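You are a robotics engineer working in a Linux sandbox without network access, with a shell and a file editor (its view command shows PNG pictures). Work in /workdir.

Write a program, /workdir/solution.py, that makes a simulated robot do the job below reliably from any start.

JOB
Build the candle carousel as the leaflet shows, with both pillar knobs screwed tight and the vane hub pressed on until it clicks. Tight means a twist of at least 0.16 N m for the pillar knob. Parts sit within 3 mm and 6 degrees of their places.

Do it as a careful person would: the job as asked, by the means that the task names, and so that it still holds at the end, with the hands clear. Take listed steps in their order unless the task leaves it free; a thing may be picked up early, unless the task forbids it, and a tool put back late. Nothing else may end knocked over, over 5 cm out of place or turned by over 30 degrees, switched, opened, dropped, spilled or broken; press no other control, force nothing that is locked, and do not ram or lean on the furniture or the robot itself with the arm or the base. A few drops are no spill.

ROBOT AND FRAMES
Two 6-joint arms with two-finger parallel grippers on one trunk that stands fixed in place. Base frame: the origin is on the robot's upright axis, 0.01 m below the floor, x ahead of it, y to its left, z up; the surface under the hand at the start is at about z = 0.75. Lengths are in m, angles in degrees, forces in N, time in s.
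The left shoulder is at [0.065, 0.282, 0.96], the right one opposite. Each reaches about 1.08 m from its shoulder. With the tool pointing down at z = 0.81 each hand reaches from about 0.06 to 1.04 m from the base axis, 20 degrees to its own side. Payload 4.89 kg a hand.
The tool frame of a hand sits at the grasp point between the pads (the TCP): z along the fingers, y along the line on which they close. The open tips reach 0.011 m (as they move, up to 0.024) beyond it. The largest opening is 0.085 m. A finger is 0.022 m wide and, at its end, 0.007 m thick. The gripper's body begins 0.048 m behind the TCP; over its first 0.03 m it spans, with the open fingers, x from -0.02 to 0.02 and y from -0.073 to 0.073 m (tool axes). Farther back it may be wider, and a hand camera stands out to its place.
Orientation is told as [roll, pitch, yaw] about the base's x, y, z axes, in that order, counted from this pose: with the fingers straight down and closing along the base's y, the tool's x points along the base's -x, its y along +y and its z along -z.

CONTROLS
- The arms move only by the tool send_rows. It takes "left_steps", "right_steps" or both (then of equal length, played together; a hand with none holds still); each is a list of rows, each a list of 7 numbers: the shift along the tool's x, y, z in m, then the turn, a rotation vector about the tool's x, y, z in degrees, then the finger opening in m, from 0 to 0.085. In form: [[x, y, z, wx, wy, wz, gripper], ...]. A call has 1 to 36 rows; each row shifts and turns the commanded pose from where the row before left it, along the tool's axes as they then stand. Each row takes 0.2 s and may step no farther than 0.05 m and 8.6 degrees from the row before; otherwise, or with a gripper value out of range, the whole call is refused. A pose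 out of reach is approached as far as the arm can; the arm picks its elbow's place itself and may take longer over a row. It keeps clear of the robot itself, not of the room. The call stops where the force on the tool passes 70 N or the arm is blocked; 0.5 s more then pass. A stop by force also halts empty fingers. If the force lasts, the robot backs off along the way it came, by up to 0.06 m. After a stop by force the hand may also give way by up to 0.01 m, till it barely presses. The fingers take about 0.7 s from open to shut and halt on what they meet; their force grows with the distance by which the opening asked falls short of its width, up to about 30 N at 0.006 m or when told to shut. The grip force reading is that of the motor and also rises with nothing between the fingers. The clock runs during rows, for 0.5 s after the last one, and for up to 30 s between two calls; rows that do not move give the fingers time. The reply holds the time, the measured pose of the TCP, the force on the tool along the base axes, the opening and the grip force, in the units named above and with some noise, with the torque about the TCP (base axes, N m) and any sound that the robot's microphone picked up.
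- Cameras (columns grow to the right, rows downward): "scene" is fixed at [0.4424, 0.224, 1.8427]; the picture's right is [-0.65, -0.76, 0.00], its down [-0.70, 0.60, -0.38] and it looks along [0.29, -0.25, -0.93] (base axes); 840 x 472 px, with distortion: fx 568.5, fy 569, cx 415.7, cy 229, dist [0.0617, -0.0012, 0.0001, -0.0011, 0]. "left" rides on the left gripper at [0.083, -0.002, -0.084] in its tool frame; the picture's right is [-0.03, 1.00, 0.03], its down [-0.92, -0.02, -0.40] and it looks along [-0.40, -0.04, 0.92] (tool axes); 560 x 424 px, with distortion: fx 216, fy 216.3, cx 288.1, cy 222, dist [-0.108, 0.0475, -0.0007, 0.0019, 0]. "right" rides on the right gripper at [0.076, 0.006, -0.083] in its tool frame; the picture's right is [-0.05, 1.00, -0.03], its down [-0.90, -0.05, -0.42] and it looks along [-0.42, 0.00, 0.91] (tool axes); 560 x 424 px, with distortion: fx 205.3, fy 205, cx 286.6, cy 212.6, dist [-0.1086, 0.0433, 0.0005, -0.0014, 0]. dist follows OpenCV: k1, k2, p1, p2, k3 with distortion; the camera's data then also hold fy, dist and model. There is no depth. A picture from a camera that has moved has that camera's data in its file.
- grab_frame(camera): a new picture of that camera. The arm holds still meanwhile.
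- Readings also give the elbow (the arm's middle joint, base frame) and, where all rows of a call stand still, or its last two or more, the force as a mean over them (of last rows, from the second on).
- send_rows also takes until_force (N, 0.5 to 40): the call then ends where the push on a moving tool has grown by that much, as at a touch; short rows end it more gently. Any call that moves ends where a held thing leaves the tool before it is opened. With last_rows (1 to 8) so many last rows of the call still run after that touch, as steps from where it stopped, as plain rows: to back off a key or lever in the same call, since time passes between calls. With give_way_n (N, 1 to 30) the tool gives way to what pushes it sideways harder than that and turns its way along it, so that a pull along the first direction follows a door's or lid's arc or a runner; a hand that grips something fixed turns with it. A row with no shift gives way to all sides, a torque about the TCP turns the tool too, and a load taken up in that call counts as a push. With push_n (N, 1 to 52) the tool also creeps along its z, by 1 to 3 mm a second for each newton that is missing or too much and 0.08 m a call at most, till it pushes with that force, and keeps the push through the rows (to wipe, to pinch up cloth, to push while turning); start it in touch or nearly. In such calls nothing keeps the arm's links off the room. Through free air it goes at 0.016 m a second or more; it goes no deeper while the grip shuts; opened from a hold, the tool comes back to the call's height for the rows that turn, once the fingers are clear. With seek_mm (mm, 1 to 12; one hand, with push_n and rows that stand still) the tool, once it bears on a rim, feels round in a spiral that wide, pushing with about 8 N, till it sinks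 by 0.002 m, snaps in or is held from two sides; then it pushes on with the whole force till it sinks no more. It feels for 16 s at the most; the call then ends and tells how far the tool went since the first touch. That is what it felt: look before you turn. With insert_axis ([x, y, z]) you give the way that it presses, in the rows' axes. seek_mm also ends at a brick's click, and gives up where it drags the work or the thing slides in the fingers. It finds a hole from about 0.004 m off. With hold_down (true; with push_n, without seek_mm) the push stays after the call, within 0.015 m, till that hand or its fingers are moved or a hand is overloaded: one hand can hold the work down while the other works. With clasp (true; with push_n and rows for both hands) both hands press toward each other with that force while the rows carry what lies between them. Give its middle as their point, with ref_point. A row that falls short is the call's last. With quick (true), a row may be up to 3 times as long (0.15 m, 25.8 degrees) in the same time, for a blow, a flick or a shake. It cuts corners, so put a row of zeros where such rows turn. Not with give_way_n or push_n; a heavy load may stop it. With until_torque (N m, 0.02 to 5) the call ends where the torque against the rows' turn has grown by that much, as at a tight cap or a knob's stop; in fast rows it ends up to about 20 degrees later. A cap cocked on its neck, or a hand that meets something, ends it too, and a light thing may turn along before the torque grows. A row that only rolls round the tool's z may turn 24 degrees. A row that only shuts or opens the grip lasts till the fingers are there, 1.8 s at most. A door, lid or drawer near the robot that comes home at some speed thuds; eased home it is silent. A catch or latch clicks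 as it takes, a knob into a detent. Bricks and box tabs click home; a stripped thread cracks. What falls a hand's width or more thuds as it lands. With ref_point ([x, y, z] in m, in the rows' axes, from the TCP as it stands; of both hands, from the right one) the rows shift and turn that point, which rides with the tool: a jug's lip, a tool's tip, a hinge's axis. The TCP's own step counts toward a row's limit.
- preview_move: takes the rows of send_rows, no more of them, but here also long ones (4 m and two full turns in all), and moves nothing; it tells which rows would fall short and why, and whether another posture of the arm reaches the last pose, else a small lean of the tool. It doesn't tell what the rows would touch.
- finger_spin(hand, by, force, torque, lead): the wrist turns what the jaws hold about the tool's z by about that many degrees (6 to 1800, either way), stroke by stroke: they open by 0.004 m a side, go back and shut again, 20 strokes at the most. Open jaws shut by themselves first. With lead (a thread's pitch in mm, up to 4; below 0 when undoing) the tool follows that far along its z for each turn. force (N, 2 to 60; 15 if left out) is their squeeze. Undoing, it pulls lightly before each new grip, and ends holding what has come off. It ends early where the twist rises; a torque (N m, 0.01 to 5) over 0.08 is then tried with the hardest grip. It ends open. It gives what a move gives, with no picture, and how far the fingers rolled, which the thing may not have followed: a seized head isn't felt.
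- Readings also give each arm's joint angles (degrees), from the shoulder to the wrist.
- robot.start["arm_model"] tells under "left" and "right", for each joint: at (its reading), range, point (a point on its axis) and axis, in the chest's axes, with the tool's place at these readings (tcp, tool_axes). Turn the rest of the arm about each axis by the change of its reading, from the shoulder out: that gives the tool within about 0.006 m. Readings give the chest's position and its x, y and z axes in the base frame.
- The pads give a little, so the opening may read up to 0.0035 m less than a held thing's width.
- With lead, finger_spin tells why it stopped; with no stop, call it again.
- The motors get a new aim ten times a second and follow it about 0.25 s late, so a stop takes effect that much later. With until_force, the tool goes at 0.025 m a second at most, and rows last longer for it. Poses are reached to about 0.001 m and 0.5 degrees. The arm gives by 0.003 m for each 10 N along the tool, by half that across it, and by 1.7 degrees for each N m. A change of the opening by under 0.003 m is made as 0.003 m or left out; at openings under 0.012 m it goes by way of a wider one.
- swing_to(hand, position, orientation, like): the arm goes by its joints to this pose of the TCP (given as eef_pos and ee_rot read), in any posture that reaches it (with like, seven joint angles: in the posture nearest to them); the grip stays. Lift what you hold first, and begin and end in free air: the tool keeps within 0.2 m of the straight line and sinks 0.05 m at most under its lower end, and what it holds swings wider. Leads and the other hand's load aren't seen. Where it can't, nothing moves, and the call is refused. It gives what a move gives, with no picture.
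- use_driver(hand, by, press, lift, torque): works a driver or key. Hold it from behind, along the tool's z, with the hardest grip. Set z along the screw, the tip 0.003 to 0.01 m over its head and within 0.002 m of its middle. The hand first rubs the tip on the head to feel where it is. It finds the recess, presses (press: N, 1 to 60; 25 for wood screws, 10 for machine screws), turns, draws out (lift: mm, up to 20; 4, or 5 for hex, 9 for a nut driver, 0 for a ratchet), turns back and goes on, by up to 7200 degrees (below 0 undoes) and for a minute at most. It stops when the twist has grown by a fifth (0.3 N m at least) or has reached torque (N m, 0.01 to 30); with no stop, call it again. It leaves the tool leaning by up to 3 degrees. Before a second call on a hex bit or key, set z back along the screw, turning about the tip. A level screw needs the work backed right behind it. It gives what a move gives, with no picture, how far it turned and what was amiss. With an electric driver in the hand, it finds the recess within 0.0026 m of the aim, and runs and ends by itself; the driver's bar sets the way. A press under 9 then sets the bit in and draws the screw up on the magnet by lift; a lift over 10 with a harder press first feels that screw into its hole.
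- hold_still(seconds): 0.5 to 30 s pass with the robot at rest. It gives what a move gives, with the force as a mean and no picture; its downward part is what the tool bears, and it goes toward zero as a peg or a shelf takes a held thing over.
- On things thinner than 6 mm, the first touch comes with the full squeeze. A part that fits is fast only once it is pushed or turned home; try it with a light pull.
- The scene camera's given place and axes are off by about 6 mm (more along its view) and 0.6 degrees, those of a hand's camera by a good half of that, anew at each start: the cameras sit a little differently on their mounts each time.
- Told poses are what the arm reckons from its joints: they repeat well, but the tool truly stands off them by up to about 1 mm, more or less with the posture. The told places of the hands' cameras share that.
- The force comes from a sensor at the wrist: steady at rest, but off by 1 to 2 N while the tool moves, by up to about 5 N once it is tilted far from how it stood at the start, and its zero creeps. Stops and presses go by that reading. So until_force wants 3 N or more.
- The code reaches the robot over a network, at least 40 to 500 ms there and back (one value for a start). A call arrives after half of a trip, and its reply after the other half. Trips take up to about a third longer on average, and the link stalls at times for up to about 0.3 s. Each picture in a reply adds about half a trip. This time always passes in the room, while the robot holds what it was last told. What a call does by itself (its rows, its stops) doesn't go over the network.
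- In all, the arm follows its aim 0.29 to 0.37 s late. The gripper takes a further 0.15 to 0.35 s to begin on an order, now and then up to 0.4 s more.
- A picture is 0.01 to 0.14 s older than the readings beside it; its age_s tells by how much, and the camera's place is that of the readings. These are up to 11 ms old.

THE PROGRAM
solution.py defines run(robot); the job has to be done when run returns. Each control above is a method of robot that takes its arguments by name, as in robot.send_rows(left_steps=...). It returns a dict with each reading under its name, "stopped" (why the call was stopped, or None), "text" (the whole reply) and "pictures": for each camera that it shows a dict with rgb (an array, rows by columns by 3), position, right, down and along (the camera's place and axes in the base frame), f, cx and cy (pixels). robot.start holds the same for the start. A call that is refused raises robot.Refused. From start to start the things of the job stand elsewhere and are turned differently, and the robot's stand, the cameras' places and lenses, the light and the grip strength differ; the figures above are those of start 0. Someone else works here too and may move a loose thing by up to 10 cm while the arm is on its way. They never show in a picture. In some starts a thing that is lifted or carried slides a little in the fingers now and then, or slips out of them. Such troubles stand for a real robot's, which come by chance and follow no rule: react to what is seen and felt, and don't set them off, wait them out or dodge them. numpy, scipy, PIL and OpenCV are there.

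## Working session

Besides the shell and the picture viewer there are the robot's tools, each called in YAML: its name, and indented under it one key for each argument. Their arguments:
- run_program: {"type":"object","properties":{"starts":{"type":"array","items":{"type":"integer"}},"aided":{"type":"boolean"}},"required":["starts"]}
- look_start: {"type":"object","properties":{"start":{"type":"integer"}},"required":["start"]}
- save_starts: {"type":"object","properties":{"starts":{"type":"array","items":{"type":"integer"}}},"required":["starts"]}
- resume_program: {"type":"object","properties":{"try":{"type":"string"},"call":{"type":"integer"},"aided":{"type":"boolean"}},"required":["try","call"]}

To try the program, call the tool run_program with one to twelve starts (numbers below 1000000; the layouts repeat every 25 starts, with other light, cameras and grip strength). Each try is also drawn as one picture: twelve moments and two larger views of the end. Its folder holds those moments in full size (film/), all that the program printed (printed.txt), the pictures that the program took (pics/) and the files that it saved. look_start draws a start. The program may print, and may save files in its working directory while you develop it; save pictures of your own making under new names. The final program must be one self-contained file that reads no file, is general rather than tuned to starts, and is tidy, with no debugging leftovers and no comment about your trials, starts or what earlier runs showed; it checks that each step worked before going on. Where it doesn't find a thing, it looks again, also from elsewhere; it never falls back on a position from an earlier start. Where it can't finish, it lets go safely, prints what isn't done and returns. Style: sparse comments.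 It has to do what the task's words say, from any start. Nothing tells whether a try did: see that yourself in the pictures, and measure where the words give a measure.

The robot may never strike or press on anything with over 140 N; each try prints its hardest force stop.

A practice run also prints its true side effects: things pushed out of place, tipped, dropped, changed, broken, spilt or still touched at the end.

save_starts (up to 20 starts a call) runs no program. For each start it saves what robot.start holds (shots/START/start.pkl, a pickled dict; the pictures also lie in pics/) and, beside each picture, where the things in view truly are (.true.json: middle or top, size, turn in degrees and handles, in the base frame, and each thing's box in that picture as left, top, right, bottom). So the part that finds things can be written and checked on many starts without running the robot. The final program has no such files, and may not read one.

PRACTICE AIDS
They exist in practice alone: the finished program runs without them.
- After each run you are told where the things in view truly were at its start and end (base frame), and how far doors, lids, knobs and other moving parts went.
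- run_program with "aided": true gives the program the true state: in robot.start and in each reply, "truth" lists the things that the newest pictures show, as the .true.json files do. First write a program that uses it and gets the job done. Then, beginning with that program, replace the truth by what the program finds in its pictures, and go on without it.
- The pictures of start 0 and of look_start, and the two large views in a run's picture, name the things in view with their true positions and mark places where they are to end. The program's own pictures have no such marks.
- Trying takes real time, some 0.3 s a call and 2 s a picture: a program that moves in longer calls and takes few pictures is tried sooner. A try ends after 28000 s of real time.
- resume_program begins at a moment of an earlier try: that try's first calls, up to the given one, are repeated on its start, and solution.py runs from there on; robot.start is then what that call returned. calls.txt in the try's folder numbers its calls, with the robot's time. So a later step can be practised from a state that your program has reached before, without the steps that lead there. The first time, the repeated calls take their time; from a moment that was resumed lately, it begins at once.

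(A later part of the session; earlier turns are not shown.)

```bash
cd /workdir; wc src/*.py; cat src/01_geom.py src/02_shapes.py src/03_parts.py
```

```text
   94   280  2095 src/01_geom.py
   98   602  5023 src/02_shapes.py
   95   716  5296 src/03_parts.py
  219  1194  9739 src/04_vision.py
  280  1779 14977 src/05_find.py
  177  1117  8586 src/06_arm.py
  243  1581 12717 src/07_plan.py
  618  3456 30701 src/08_build.py
 1824 10725 89134 total
"""Builds the candle carousel with two arms.

The parts are found by fitting their shapes to edges in the hand cameras'
pictures. Each is measured again in the fingers, set in place by touch, and
checked by sight before the next step of the leaflet begins.
"""
import collections
import functools
import itertools
import math

import cv2
import numpy as np
from scipy.spatial import ConvexHull, cKDTree
from scipy.spatial.distance import cdist
from scipy.spatial.transform import Rotation

cv2.setNumThreads(1)

MM = 0.001
DEG = math.pi / 180
X, Y, Z = np.eye(3)
norm = np.linalg.norm


class Trouble(Exception):
    """A step did not work."""


# ---------------------------------------------------------------- geometry

def frame(place=(0, 0, 0), turn=(0, 0, 0)):
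    pose = np.eye(4)
    pose[:3, :3] = cv2.Rodrigues(np.asarray(turn, float))[0]
    pose[:3, 3] = place
    return pose


def inverse(pose):
    back = np.eye(4)
    back[:3, :3] = pose[:3, :3].T
    back[:3, 3] = -pose[:3, 3] @ pose[:3, :3]
    return back


def apply(pose, points):
    return np.asarray(points, float) @ pose[:3, :3].T + pose[:3, 3]


def shifted(pose, by):
    moved = pose.copy()
    moved[:3, 3] += by
    return moved


def turned(pose, turn, about):
    return frame(about, turn) @ frame(-np.asarray(about)) @ pose


def turn_of(pose):
    return Rotation.from_matrix(pose[:3, :3]).as_rotvec()


def unit(v):
    return v / (norm(v, axis=-1, keepdims=True) + 1e-12)


def swing(a, b):
    """The shortest turn that takes direction a to direction b."""
    axis = np.cross(a, b)
    return unit(axis) * math.atan2(norm(axis), a @ b)


def heading(v):
    return math.atan2(v[1], v[0])


def polar(radius, angle, z=0.0):
    return np.array([radius * math.cos(angle), radius * math.sin(angle), z])


def wrap(angle, period=2 * math.pi):
    return (angle + period / 2) % period - period / 2


def lean(pose):
    return math.acos(np.clip(pose[2, 2], -1, 1))


def spread(a, b, spacing):
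    count = max(1, round(norm(b - a) / spacing))
    return a + np.outer((np.arange(count) + 0.5) / count, b - a)


# ------------------------------------------------------------------ shapes
# Shapes are written in millimetres.

def ring(radius, z, at=(0, 0, 0), sides=24):
    return np.array([polar(radius, 2 * math.pi * k / sides, z) for k in range(sides)]) + at


def lathe(*profile, at=(0, 0, 0), sides=24):
    return np.vstack([ring(r, z, at, sides) for r, z in profile])


def block(xs, ys, zs):
    return np.array(list(itertools.product(xs, ys, zs)), float)


def square(half, at, angle=0.0):
    return apply(frame(at, Z * (angle + 45 * DEG)), ring(half * math.sqrt(2), 0, sides=4))


def thin(points, spacing):
    return np.unique(np.floor(points / spacing), axis=0, return_index=True)[1]


class Shape:
    """Convex pieces, each with a colour, and the outlines of holes in their tops."""

    def __init__(self, pieces, holes=(), spacing=1.5 * MM):
        self.pieces, self.painted, edges, skin = [], [], [], []
        random = np.random.default_rng(0)
        for colour, corners in pieces:
            hull = ConvexHull(corners * MM)
            points, normals = hull.points, hull.equations[:, :3]
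            middle = (points.min(0) + points.max(0)) / 2
            planes = np.unique(hull.equations.round(6), axis=0)
            self.pieces.append((planes, middle, norm(points - middle, axis=1).max()))
            self.painted.append((colour, points))
            for i, k in itertools.product(range(len(normals)), range(3)):
                j = hull.neighbors[i, k]
                if i < j and normals[i] @ normals[j] < 0.9999:
                    a, b = points[np.delete(hull.simplices[i], k)]
                    sharp = normals[i] @ normals[j] < 0.5
                    edges += [[*p, *unit(b - a), *normals[i], *normals[j], sharp]
                              for p in spread(a, b, spacing)]
            triangles = points[hull.simplices]
            areas = norm(np.cross(triangles[:, 1] - triangles[:, 0], triangles[:, 2] - triangles[:, 0]), axis=1)
            chosen = random.choice(len(areas), round(hull.area / spacing ** 2), p=areas / areas.sum())
            dots = (triangles[chosen] * random.dirichlet((1, 1, 1), len(chosen))[..., None]).sum(1)
            skin.append(np.column_stack([dots, normals[chosen], np.full(len(chosen), colour)]))
        for outline in holes:
            for a, b in zip(outline * MM, np.roll(outline, 1, 0) * MM):
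                edges += [[*p, *unit(b - a), *Z, *Z, 1] for p in spread(a, b, spacing * 0.7)]
        edges = np.array(edges)
        self.points, self.tangents = edges[:, 0:3], edges[:, 3:6]
        self.faces, self.sharp = (edges[:, 6:9], edges[:, 9:12]), edges[:, 12] > 0
        self.middle = (self.points.min(0) + self.points.max(0)) / 2
        self.radius = norm(self.points - self.middle, axis=1).max()
        skin = random.permutation(np.vstack(skin))
        skin = skin[thin(skin[:, :3], 3 * MM)]
        skin = random.permutation(skin[~self.contains(skin[:, :3] + 0.2 * MM * skin[:, 3:6])])
        self.skin, self.normals, self.colours = skin[:, :3], skin[:, 3:6], skin[:, 6].astype(int)
        cloud = np.vstack([self.points[self.sharp], self.skin])
        self.cloud = cloud[thin(cloud, min(8 * MM, 3 * MM + self.radius / 40))]

    def contains(self, points, margin=0.0):
        inside = np.zeros(len(points), bool)
        for planes, middle, radius in self.pieces:
            near = np.flatnonzero(norm(points - middle, axis=1) < radius + margin)
            inside[near] |= (points[near] @ planes[:, :3].T + planes[:, 3] < margin).all(1)
        return inside

    def lit(self, pose):
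        """Indices of coloured skin points, mostly of those that face the light above."""
        upward = self.normals @ pose[2, :3] + 0.05 > (np.arange(len(self.skin)) * 0.618034) % 1
        return np.flatnonzero(upward & (self.colours <= BROWN))

    def outline(self, eye, spacing):
        """Indices of the edge points that show from the eye."""
        view = eye - self.points
        a, b = ((face * view).sum(1) > 0 for face in self.faces)
        chosen = np.flatnonzero((a != b) | (a & self.sharp))
        if spacing > 1.5 * MM:
            chosen = chosen[(chosen * 0.618034) % 1 < 1.5 * MM / spacing]
        return chosen[~self.hides(eye, self.points[chosen], -0.15 * MM)]

    def hides(self, eye, points, margin):
        hidden = np.zeros(len(points), bool)
        rays = unit(points - eye)
        for planes, middle, radius in self.pieces:
            to = middle - eye
            near = np.flatnonzero(~hidden & (to @ to - (rays @ to) ** 2 < (radius + 2 * margin) ** 2))
            if len(near):
                start = planes[:, :3] @ eye + planes[:, 3] - margin
                end = points[near] @ planes[:, :3].T + planes[:, 3] - margin
                cut = start / (start - end + 1e-15)
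                enters = np.where(start > 0, np.where(end < 0, cut, 2), 0).max(1)
                leaves = np.where((start <= 0) & (end > 0), cut, 1).min(1)
                hidden[near] = enters < leaves
        return hidden


WOOD, WHITE, RED, GREEN, BROWN, BLACK, BRASS, STEEL = range(8)
CUPS = [polar(75, (45 + 90 * k) * DEG, 22) for k in range(4)]
RODS = [polar(74, 180 * k * DEG) for k in range(2)]
PEGS = [polar(27, 120 * k * DEG, 29) for k in range(3)]
BLADE = np.vstack([block([x], (-half, half), (-0.4, 0.4))
                   for x, half in ((34, 7.2), (86.6, 21.1), (91.4, 18.8), (97.7, 4.5))])
SHAPES = {
    "base": Shape(
        [(WOOD, lathe((105, 17), (105, 19.5), (103.2, 22), sides=72)), (BRASS, lathe((9, 22), (9, 40)))]
        + [(BRASS, lathe((3, 22), (3, 154.5), (2, 156), at=rod, sides=12)) for rod in RODS],
        [ring(21.3, 6, cup) for cup in CUPS] + [ring(4, 40)]),
    "tealight": Shape([(WHITE, lathe((19, 0), (19, 16), sides=36))]),
    "turntable": Shape(
        [(WHITE, lathe((42, 23), (42, 29), sides=48)), (RED, lathe((6.4, 29), (6.9, 80), (6.6, 104))),
         (STEEL, lathe((2.8, 104), (2.8, 152), (1, 158), sides=12)),
         (BRASS, lathe((1.5, 0), (3, 3), (3, 23), sides=12))]
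        + [(BRASS, lathe((2.3, 0), (2.3, 8), (1.5, 10.3), at=peg, sides=12)) for peg in PEGS]),
    "tree": Shape(
        [(BROWN, lathe((10.3, 0), (10.3, 17))), (GREEN, lathe((12.4, 17), (6.9, 30.7))),
         (GREEN, lathe((10.4, 30.7), (4.7, 44))), (GREEN, lathe((7.4, 44), (0.5, 60)))]),
    "snowman": Shape(
        [(BROWN, lathe((10.3, 0), (10.3, 17))),
         (WHITE, lathe((9.3, 17), (11.3, 20), (12.1, 25), (10.3, 31), (4.8, 37))),
         (WHITE, lathe((5, 37), (8.6, 40.5), (9, 45), (6.8, 49.5), (5, 50.2))),
         (BLACK, lathe((8.9, 50.2), (8.9, 51.7))), (BLACK, lathe((5.4, 51.7), (5.4, 60)))]),
    "pillar": Shape(
        [(BROWN, lathe((12, 0), (12, 7.8), (9.5, 10.8))), (BROWN, lathe((9.5, 10.8), (10, 56), (9.5, 101.2))),
         (BROWN, lathe((9.5, 101.2), (12, 104.2), (12, 112)))], [ring(4.4, 112, sides=12)]),
    "crossbar": Shape(
        [(WOOD, block((-88.2, 88.2), (-12.2, 12.2), (0, 12)))],
        [ring(3.3, 12, at, 12) for at in RODS + [(0, 0, 0)]]),
    "knob": Shape([(RED, lathe((8.8, 0), (12.6, 5.5), (12.7, 11), (11.5, 16), (8.6, 19.5), (3.5, 22)))]),
    "hub": Shape(
        [(RED, lathe((29.2, 0), (29.2, 14.7), sides=36)), (BRASS, lathe((7, 14.7), (7, 32.7), (3, 39)))],
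        [square(3.95, polar(20, 60 * k * DEG, 14.7), 60 * k * DEG) for k in range(6)]),
    "vane": Shape(
        [(WOOD, block((-5.2, 34), (-5.9, 5.9), (0, 11.8))),
         (WOOD, np.vstack([square(half, Z * z) for half, z in ((3.9, 0), (3.9, -9.3), (2.7, -11.3))])),
         (WOOD, apply(frame(Z * 6, X * 32 * DEG), BLADE))]),
    "rack": Shape([(WOOD, block((-24, 24), (-100, 100), (0, 20)))],
                  [square(4.1, (-10, y, 20)) for y in (-72, 0, 72)]),
    "stand": Shape([(WOOD, block((-44.4, 44.4), (-99.2, 99.2), (0, 11.5)))]),
    "leaflet": Shape([(WHITE, apply(frame(turn=Y * 30 * DEG), block((0, 1), (-210, 210), (1, 297))))],
                     spacing=4 * MM),
}
STAND_PEGS = block([0], (-78, -50, -29, 29, 50, 78), (20, 27, 34)) * MM
SHAPES["stand"].cloud = np.vstack([SHAPES["stand"].cloud, STAND_PEGS])


def tip_reach(opening):
    return math.sqrt(0.0575 ** 2 - (opening / 2 - 0.0057) ** 2) - 0.0337


def hand_boxes(opening, lens):
    """The hand as boxes (pose, half size) in its tool frame; the fingertips come first."""
    tip, half = tip_reach(opening), opening / 2

    def link(a, b, width, thickness):
        a, b = np.array(a, float), np.array(b, float)
        return frame((a + b) / 2, swing(Z, unit(b - a))), np.array([width, thickness, norm(b - a)]) / 2

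    boxes = [link((0, s * (half + 0.0037), tip - 0.0375), (0, s * (half + 0.0037), tip), 0.022, 0.0074)
             for s in (1, -1)]
    for s in (1, -1):
        knuckle = (0, s * 0.062, -0.070 - 0.24 * opening)
        boxes += [link((0, s * (half + 0.010), tip - 0.048), (0, s * (half + 0.010), tip - 0.006), 0.017, 0.007),
                  link((0, s * (half + 0.018), tip - 0.060), (0, s * (half + 0.018), tip - 0.039), 0.028, 0.036),
                  link((0, s * 0.0132, -0.078), (0, s * (half + 0.0085), tip - 0.039), 0.039, 0.014),
                  link(knuckle, (0, s * (half + 0.028), tip - 0.046), 0.028, 0.014)]
    camera = lens @ frame((0, 0, -0.012))
    return boxes + [link((0, 0, -0.110), (0, 0, -0.049), 0.040, 0.086),
                    link((-0.047, 0, -0.126), (-0.047, 0, -0.082), 0.024, 0.038),
                    link((0.036, 0, -0.126), camera[:3, 3], 0.012, 0.024),
                    (camera, np.array([0.015, 0.018, 0.014]))]


class Hand:
    """The hand at one opening."""

    def __init__(self, opening, lens):
        boxes = hand_boxes(opening, lens)
        self.axes = np.hstack([pose[:3, :3] for pose, _ in boxes])
        self.middles = np.hstack([pose[:3, 3] @ pose[:3, :3] for pose, _ in boxes])
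        self.halves = np.hstack([half for _, half in boxes])
        self.corners = np.array([apply(pose, block(*zip(-half, half))) for pose, half in boxes])

    def shape(self):
        return Shape([(BLACK, corners / MM) for corners in self.corners[:12]], spacing=1.0)

    def gaps(self, points):
        outside = abs(self.axes.T @ points.T - self.middles[:, None]) - self.halves[:, None]
        return outside.reshape(len(self.corners), 3, len(points)).max(1).min(1, initial=0.025)
```

```bash
cd /workdir; cat src/06_arm.py src/07_plan.py
```

```text
# -------------------------------------------------------------------- arms

DOWN = frame(turn=Y * math.pi)
SHOULDER = np.array([0.06, -0.42, 0.96])
UPPER, FORE, OFFSET, WRIST, HAND = 0.425, 0.392, 0.134, 0.1, 0.242
LIMITS = np.radians([[-80, -60, 14, -50, 20, -168], [80, 100, 150, 250, 160, 168]])
WIDE = 0.085


def tool_pose(place, yaw=0.0, tilt=0.0, roll=0.0):
    """Fingers down, then tilted forward (away from the camera) and turned about the vertical."""
    return frame(place, Z * yaw) @ frame(turn=-Y * tilt) @ frame(turn=X * roll) @ DOWN


def between(a, b, share):
    turn = turn_of(b @ inverse(a)) * share
    return shifted(turned(a, turn, a[:3, 3]), (b[:3, 3] - a[:3, 3]) * share)


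def gap(a, b):
    return norm(a[:3, 3] - b[:3, 3]), norm(turn_of(b @ inverse(a)))


def line(a, b, step, turn=7 * DEG):
    distance, angle = gap(a, b)
    count = max(1, math.ceil(distance / step), math.ceil(angle / turn))
    return [between(a, b, (k + 1) / count) for k in range(count)]


class Arm:
    """One arm: its kinematics (the left mirrors the right), its readings and the pose it was last told."""

    def __init__(self, robot, side):
        self.robot, self.side = robot, side
        self.mirror = np.array([1, 1 if side == "right" else -1, 1])
        self.root = SHOULDER * self.mirror
        self.rest = tool_pose(np.array([0.55, -0.45, 1.05]) * self.mirror)
        self.read(robot.start)
        self.aim, self.grip, self.held = self.pose, min(self.opening, WIDE), None
        self.fix = np.eye(4)
        self.bracket = inverse(self.pose) @ View(self.picture(), self).told
        self.hands = {}

    @property
    def lens(self):
        return self.bracket @ self.fix

    def hand(self, opening):
        key = round(opening / MM)
        if key not in self.hands:
            self.hands[key] = Hand(key * MM, self.bracket)
        return self.hands[key]

    def read(self, reply):
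        roll, pitch, yaw = np.radians(reply[self.side + "_ee_rot"])
        self.pose = tool_pose(reply[self.side + "_eef_pos"], yaw, -pitch, roll)
        self.force = np.array(reply[self.side + "_wrist_force"])
        self.torque = np.array(reply[self.side + "_ft_torque"])
        self.opening, self.stopped, self.text = reply[self.side + "_opening"], reply["stopped"], reply["text"]

    def picture(self):
        return self.robot.grab_frame(camera=self.side)["pictures"][self.side]

    def joints(self, pose, strict=True):
        """The six joint angles for a tool pose, or None where it is out of reach."""
        x, _, z, place = pose[:3].T * self.mirror
        wx, wy, wz = place - SHOULDER - HAND * z
        if strict and math.hypot(wx, wy) < 0.3:
            return None
        pan = math.atan2(wy, wx) - math.asin(OFFSET / math.hypot(wx, wy))
        c, s = math.cos(pan), math.sin(pan)
        out, across = c * z[0] + s * z[1], c * z[1] - s * z[0]
        slope = math.atan2(out, -z[2])
        u, v = c * wx + s * wy - WRIST * math.cos(slope), wz - WRIST * math.sin(slope)
        cosine = min(1, (u * u + v * v - UPPER ** 2 - FORE ** 2) / (2 * UPPER * FORE))
        elbow = math.acos(cosine)
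        lift = math.atan2(u, v) - math.atan2(FORE * math.sin(elbow), UPPER + FORE * cosine)
        link = np.array([c * math.cos(slope), s * math.cos(slope), math.sin(slope)])
        roll = math.atan2(link @ (pose[:3, 1] * self.mirror) * self.mirror[1], -link @ x)
        angles = np.array([pan, lift, elbow, lift + elbow + slope, math.acos(np.clip(across, -1, 1)), roll])
        return angles if not strict or ((angles > LIMITS[0]) & (angles < LIMITS[1])).all() else None

    def forward(self, angles):
        """The tool pose at these joint angles, and the links as balls (x, y, z, radius)."""
        pan, lift, elbow, pitch, bend, roll = angles
        out, side = polar(1, pan), polar(1, pan + math.pi / 2)
        slope = pitch - lift - elbow
        link = math.cos(slope) * out + math.sin(slope) * Z
        under = math.sin(slope) * out - math.cos(slope) * Z
        knee = SHOULDER + UPPER * (math.sin(lift) * out + math.cos(lift) * Z)
        end = knee + FORE * (math.sin(lift + elbow) * out + math.cos(lift + elbow) * Z)
        cross = end + OFFSET * side
        wrist = cross + WRIST * link
        z = math.cos(bend) * side + math.sin(bend) * under
        flank = math.sin(bend) * side - math.cos(bend) * under
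        x = math.sin(roll) * flank - math.cos(roll) * link
        y = math.cos(roll) * flank + math.sin(roll) * link
        pose = np.eye(4)
        pose[:3] = (np.array([x, y * self.mirror[1], z, wrist + HAND * z]) * self.mirror).T
        limbs = ((SHOULDER + OFFSET * side, knee + OFFSET * side, 0.065, 6), (knee, knee + 0.15 * side, 0.07, 3),
                 (knee, end, 0.05, 8), (end - 0.025 * side, cross, 0.05, 5),
                 (cross - 0.03 * link, wrist, 0.05, 4), (wrist - 0.03 * z, wrist + 0.09 * z, 0.048, 5))
        starts, ends, radii, counts = zip(*limbs)
        shares = np.array([[k / (count - 1)] for count in counts for k in range(count)])
        centres = np.repeat(starts, counts, 0) * (1 - shares) + np.repeat(ends, counts, 0) * shares
        return pose, np.column_stack([centres * self.mirror, np.repeat(radii, counts)])

    def body(self, pose):
        """Balls round the links, the camera, the hand and what it holds."""
        parts = [(self.lens[:3, 3], 0.035), (-Z * 0.08, 0.08), (-Z * 0.015, 0.03 + self.opening / 2)]
        if self.held:
            parts.append((apply(self.held.local, self.held.shape.middle), self.held.shape.radius))
        links = self.forward(self.joints(pose, strict=False))[1]
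        return np.vstack([links] + [[*apply(pose, centre), radius] for centre, radius in parts])

    def effort(self, pose):
        turns = self.joints(pose, strict=False) - self.joints(self.aim, strict=False)
        return 0.2 * math.sqrt(abs(turns) @ (3, 2, 1, 1, 1, 1))

    def glide(self, start, end, step=0.04, turn=8.3 * DEG):
        """Poses on the way that is straight in the joints' angles."""
        a, b = self.joints(start, strict=False), self.joints(end, strict=False)
        count = len(line(start, end, step, turn))
        while True:
            poses = [self.forward(a + (b - a) * k / count)[0] for k in range(1, count)] + [end]
            excess = np.max([np.divide(gap(p, q), (step, turn)) for p, q in zip([start] + poses, poses)])
            if excess <= 1:
                return poses
            count = math.ceil(count * excess)

    def follow(self, poses, **options):
        """Sends one row for each pose. Returns whether the arm went through without a stop."""
        for first in range(0, len(poses), 36):
            chunk = [self.aim] + poses[first:first + 36]
            steps = [inverse(a) @ b for a, b in zip(chunk, chunk[1:])]
            rows = [[*step[:3, 3].tolist(), *np.degrees(turn_of(step)).tolist(), float(self.grip)] for step in steps]
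            self.read(self.robot.send_rows(**{self.side + "_steps": rows}, **options))
            self.aim = chunk[-1]
            if set(options) - {"until_force"} or self.stopped and "on the row's line" not in self.stopped:
                self.aim = self.pose
            elif self.stopped:
                way = chunk[-1][:3, 3] - chunk[0][:3, 3]
                self.aim = between(chunk[0], chunk[-1], (self.pose[:3, 3] - chunk[0][:3, 3]) @ way / (way @ way))
            if self.held and self.opening < 2.5 * MM:
                thing = self.let_go()
                thing.lost = True
                raise Trouble(f"the {thing.kind} slipped out of the fingers")
            if self.stopped:
                return False
        return True

    def move(self, pose, step=0.02, **options):
        return self.follow(line(self.aim, pose, step), **options)

    def shift(self, by, step=0.02, **options):
        return self.move(shifted(self.aim, by), step, **options)

        self.grip = min(opening, WIDE)
        self.follow([self.aim] * 2)

    def let_go(self):
        thing, self.held = self.held, None
        thing.attach(None)
        return thing

    def trim(self, point, place):
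        """Brings a point of the tool over a place. Turning about the wrist is finer than shifting."""
        for _ in range(3):
            miss = (place - apply(self.pose, point)) * (1, 1, 0)
            if norm(miss) < 0.35 * MM:
                break
            wrist = apply(self.aim, -Z * HAND)
            lever = apply(self.aim, point) - wrist
            self.move(turned(self.aim, np.cross(lever, miss) / (lever @ lever), wrist))


# ---------------------------------------------------------------- planning

class Grasp:
    """A tool pose in a thing's axes. The pads meet `depth` behind their tips and reach down to `floor`."""

    def __init__(self, width, depth, tilt, floor=0.0, at=(0, 0, 0), turn=np.eye(4), play=14, cost=0.0, final=True):
        corner = np.clip(11 - depth, 0, 4) * np.sign(tilt)
        below = depth * math.cos(tilt * DEG) + (11 - abs(corner)) * math.sin(abs(tilt) * DEG)
        at = np.array([*at[:2], max(at[2], floor + below) if floor else at[2]])
        self.pad = np.array([corner * MM, 0, tip_reach(width * MM) - depth * MM])
        self.pose = frame(at * MM) @ turn @ tool_pose((0, 0, 0), 0, tilt * DEG) @ frame(-self.pad)
        self.width, self.wide, self.final = width * MM, (width + play) * MM, final
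        self.cost = cost + (tilt / 45) ** 2 + 0.15 * max(0, 14 - play)


def all_grasps(kind):
    for tilt, play in itertools.product((0, 12, 25, 35, 45, 55, 65, 78), (14, 8)):
        for tilt in {tilt, -tilt}:
            grasp = functools.partial(Grasp, tilt=tilt, play=play)
            if kind == "tealight":
                yield grasp(38, 7, floor=8.3, final=abs(tilt) < 30)
                yield grasp(38, 8, floor=3, final=False)
            elif kind == "turntable":
                yield grasp(14, 10, at=Z * 98)
                yield grasp(14, 14, at=Z * 85)
                yield grasp(14, 9, at=Z * 70, cost=0.5)
            elif kind == "tree":
                yield grasp(24.8, 11, floor=3, at=Z * 18)
            elif kind == "snowman":
                yield grasp(24.2, 12, at=Z * 24)
            elif kind == "pillar":
                yield grasp(21, 16, at=Z * 80)
                yield grasp(21, 14, at=Z * 56)
                yield grasp(21, 9, at=Z * 70, cost=0.5)
            elif kind == "crossbar":
                yield grasp(24.4, 7, floor=2.6, final=abs(tilt) < 20)
            elif kind == "knob":
                yield grasp(25.4, 9, floor=2.6, final=tilt == 0)
            elif kind == "hub":
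                yield grasp(14, 9, floor=16.4, final=tilt == 0)
            elif kind == "base" and abs(tilt) < 50 and play > 10:
                yield from (grasp(18, 8, floor=24.3, turn=turn) for turn in spins(180, 15))
            elif kind == "vane" and abs(tilt) < 60:
                grasp = functools.partial(grasp, play=play / 2 + 4)
                for flip in spins(360, 180):
                    yield grasp(11.8, 6, floor=3, at=X * 14, turn=flip, final=abs(tilt) < 40)
                    yield grasp(11.8, 6, floor=5, at=X * 14, turn=flip, cost=0.6, final=abs(tilt) < 40)
                    for roll, skew in itertools.product(range(0, 360, 45), (0, -12, 12)):
                        yield grasp(16.7 if roll % 90 else 11.8, 3.5, at=(18, 0, 5.9), final=False,
                                    turn=frame(turn=X * (roll + skew) * DEG) @ flip,
                                    cost=1 + abs(skew) / 20 + roll % 90 / 90)


@functools.cache
def grasps(kind, arm):
    """The grasps in which only the pads come near the thing, the best first."""
    found = []
    for grasp in all_grasps(kind):
        gaps = [arm.hand(opening).gaps(apply(inverse(backed(grasp.pose, by)), SHAPES[kind].cloud))[2:].min()
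                for opening, by in ((grasp.width, 0), (grasp.wide, 0), (grasp.wide, 0.03), (grasp.wide, 0.06))]
        if min(gaps) > (4 if kind == "base" else 1) * MM:
            found.append(grasp)
    return sorted(found, key=lambda grasp: grasp.cost)


@functools.cache
def symmetries(kind):
    return {"vane": [np.eye(4)], "crossbar": spins(360, 180), "base": spins(360, 180)}.get(kind, spins(360, 15))


def backed(pose, by=0.06):
    return pose @ frame(-Z * by)


def cheapest(options):
    return min((option for option in options if option and option[0] < math.inf),
               key=lambda option: option[0], default=None)


Move = collections.namedtuple("Move", "cost arm thing grasp hold goal")
NEEDED = np.array([0.4, 0.4] + [1, 3, 3, 3] * 2 + [3, 5, 5, 8, 8]) * MM
TRANSIT = 16 * MM


class Space:
    """The table and the things on it as obstacles."""

    def __init__(self, scene, without=None, shunned=()):
        self.height, self.shunned, self.costs = scene.height, shunned, {}
        self.points = np.vstack([[[0, 0, -9]]] + [apply(t.pose, t.shape.cloud)
                                                  for t in scene.things if t is not without and not t.lost])
        self.tree = cKDTree(self.points)

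    def gaps(self, arm, pose, opening):
        """The room round each box of the hand and, last, round the links."""
        hand = arm.hand(opening)
        near = self.points[self.tree.query_ball_point(apply(pose, (0.015, 0, -0.06)), 0.125, return_sorted=False)]
        boxes = np.minimum(hand.gaps(apply(inverse(pose), near)), apply(pose, hand.corners)[..., 2].min(1) - self.height)
        balls = arm.forward(arm.joints(pose, strict=False))[1][9:]
        links = np.minimum(self.tree.query(balls[:, :3], distance_upper_bound=0.1)[0], balls[:, 2] - self.height)
        return np.append(boxes, (links - balls[:, 3]).min())

    def room(self, arm, pose):
        """The room round the arm with what it holds."""
        room = self.gaps(arm, pose, max(arm.grip, arm.opening)).min()
        if arm.held:
            load = apply(pose @ arm.held.local, arm.held.shape.cloud[::2])
            room = min(room, load[:, 2].min() - self.height, self.tree.query(load, distance_upper_bound=0.03)[0].min())
        return room

    def cost(self, arm, pose, grasp, rise):
        """How awkward it is to open or shut here, with the thing coming or going from `rise` above."""
        key = arm, pose.round(6).tobytes(), grasp.wide, rise
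        if key not in self.costs:
            self.costs[key] = self.awkwardness(arm, pose, grasp, rise)
        return self.costs[key]

    def awkwardness(self, arm, pose, grasp, rise):
        angles = []
        for end in (pose, shifted(pose, Z * rise), backed(pose)):
            angles.append(arm.joints(end))
            if angles[-1] is None or abs(angles[-1][5]) > 160 * DEG:
                return math.inf
        stations = [(backed(pose, by), grasp.wide) for by in (0, 0.02, 0.04, 0.06)]
        stations += [(shifted(pose, Z * by), grasp.width) for by in np.linspace(0, rise, 2 + int(rise / 0.03))]
        gaps = math.inf
        for station in stations:
            gaps = np.minimum(gaps, self.gaps(arm, *station) - NEEDED)
            if gaps.min() < 0:
                return math.inf
        angles = np.array(angles) / DEG
        strain = ramp(angles[:, 2].min(), 32, 14) + ramp(abs(angles[0, 4] - 90), 35, 70) + abs(angles[0, 5]) / 600
        failures = sum(gap(pose, other)[0] < 0.012 and gap(pose, other)[1] < 12 * DEG for other in self.shunned)
        return strain + 0.6 * (ramp(gaps, 0.01, 0) ** 2).sum() + failures

    def delivery(self, arm, kind, grasp, hold, goals, rise):
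        """(cost, goal) for a thing that is held by the tool pose `hold` in its axes."""
        return cheapest((self.cost(arm, goal @ spin @ hold, grasp, rise), goal @ spin)
                        for goal in goals for spin in symmetries(kind))

    def move(self, arms, thing, start, lift, goals, rise, final):
        """The best way to take a thing at `start` and bring it to one of the goals, or None."""
        best = None
        if len(symmetries(thing.kind)) > 2 and 20 * DEG < lean(start):
            level = frame(turn=Z * heading(start[2, :3]))
        else:
            level = np.eye(4)
        options = [(grasp, arm) for arm in arms for grasp in grasps(thing.kind, arm) if grasp.final or not final]
        for grasp, arm in sorted(options, key=lambda option: option[0].cost):
            if best and grasp.cost > (best.cost + best.grasp.cost) / 2:
                break
            holds = [level @ spin @ grasp.pose for spin in symmetries(thing.kind)]
            take = cheapest((self.cost(arm, start @ hold, grasp, lift), hold) for hold in holds)
            put = take and self.delivery(arm, thing.kind, grasp, grasp.pose, goals, rise)
            if put:
                goal = put[1] @ grasp.pose @ inverse(take[1])
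                best = cheapest([best, Move(grasp.cost + take[0] + put[0], arm, thing, grasp, take[1], goal)])
        return best

    def covers(self, thing):
        points = apply(inverse(thing.pose), self.points[self.tree.query_ball_point(thing.middle, 0.1)])
        points = points[~thing.shape.contains(points, 2 * MM)]
        return any(thing.shape.contains(points - thing.pose[2, :3] * by * MM, 2 * MM).any() for by in range(4, 40, 4))

    def ladder(self, arm, pose):
        """Poses that lead up and away from this one, drawn toward the shoulder as the reach demands."""
        inward = unit((arm.root - pose[:3, 3]) * (1, 1, 0))
        rungs, room = [pose], self.room(arm, pose)
        while rungs[-1][2, 3] < self.height + 0.36 and len(rungs) < 20:
            for way in (Z, Z + inward / 2, -pose[:3, 2], Z + 2 * inward):
                rung = shifted(rungs[-1], unit(way) * 0.02)
                if arm.joints(rung) is not None and (more := self.room(arm, rung)) > min(room - MM, 6 * MM):
                    break
            else:
                break
            rungs, room = rungs + [rung], more
        return rungs

    def route(self, arm, goal, lowest=0.0, balls=None):
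        """Legs of poses that lead the arm to the goal, clear of the things and of the other arm's balls."""
        def clear(a, b):
            poses = [a] + arm.glide(a, b, 0.025)
            return (all(self.room(arm, pose) > TRANSIT for pose in [b] + poses[::3] + poses[1::3] + poses[2::3])
                    and apart(arm, poses, balls))

        def corners(rungs):
            ways = unit(np.diff([rung[:3, 3] for rung in rungs], axis=0))
            return [rung for k, rung in enumerate(rungs[1:]) if k + 1 == len(ways) or ways[k] @ ways[k + 1] < 0.999]

        def nearer(pose):
            place = arm.root + unit((pose[:3, 3] - arm.root) * (1, 1, 0)) * 0.62
            return shifted(pose, (*place[:2], self.height + 0.33) - pose[:3, 3])

        ladders = self.ladder(arm, arm.aim), self.ladder(arm, goal)
        for detour, level in itertools.product((0, 1), np.arange(lowest, 0.38, 0.03) + self.height):
            up, down = (rungs[:1 + sum(rung[2, 3] < level for rung in rungs)] for rungs in ladders)
            stops = [up[-1]] + [nearer(up[-1]), nearer(down[-1])] * detour + [down[-1]]
            if (all(arm.joints(stop) is not None for stop in stops[1:])
                    and all(clear(a, b) for a, b in zip(stops, stops[1:])) and apart(arm, up[1:] + down, balls)):
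                return [corners(up)] + [[stop] for stop in stops[1:]] + [corners(down[::-1])]
        return None


def apart(arm, poses, balls, margin=0.02):
    return balls is None or all(
        (cdist(own[:, :3], balls[:, :3]) - own[:, 3:] - balls[:, 3]).min() > margin for own in map(arm.body, poses))


def outlooks(arm, point, slopes, distances):
    """(tool pose, line of sight) from which the hand's camera looks past the fingers at a point."""
    for yaw, slope, flipped in itertools.product(np.arange(0, 360, 20) * DEG, np.radians(slopes), (0, 1)):
        pose = tool_pose((0, 0, 0), *((yaw + math.pi, slope - 80 * DEG) if flipped else (yaw, 75 * DEG - slope)))
        for distance in distances:
            sight = polar(math.cos(slope), yaw, -math.sin(slope)) * distance
            outlook = shifted(pose, point - sight - apply(pose, arm.lens[:3, 3]))
            if arm.joints(outlook) is not None:
                yield outlook, sight


class Floor:
    """The table from above: the room round each spot of the part that is known to be table."""

    CELL = 5 * MM

    def __init__(self, outline, obstacles):
        self.low = outline.min(0) - 0.15
        size = tuple(self.cells(outline.max(0) + 0.15))
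        table = cv2.fillConvexPoly(np.zeros(size, np.uint8), cv2.convexHull(self.cells(outline)[:, ::-1].copy()), 1)
        self.spots = np.argwhere(table[::2, ::2]) * 2 * self.CELL + self.low
        cells = self.cells(obstacles[:, :2])
        free = np.ones(size, np.uint8)
        free[tuple(cells[((cells >= 0) & (cells < size)).all(1)].T)] = 0
        self.map = cv2.distanceTransform(free, cv2.DIST_L2, 5) * self.CELL * table

    def cells(self, places):
        return ((places - self.low) / self.CELL).round().astype(np.int32)

    def room(self, footprint):
        """For each spot, the room round these points when they are laid on it."""
        footprint = footprint[thin(footprint[:, :2], 8 * MM), :2]
        return self.map[tuple(self.cells(self.spots[:, None] + footprint).T)].min(0)
```

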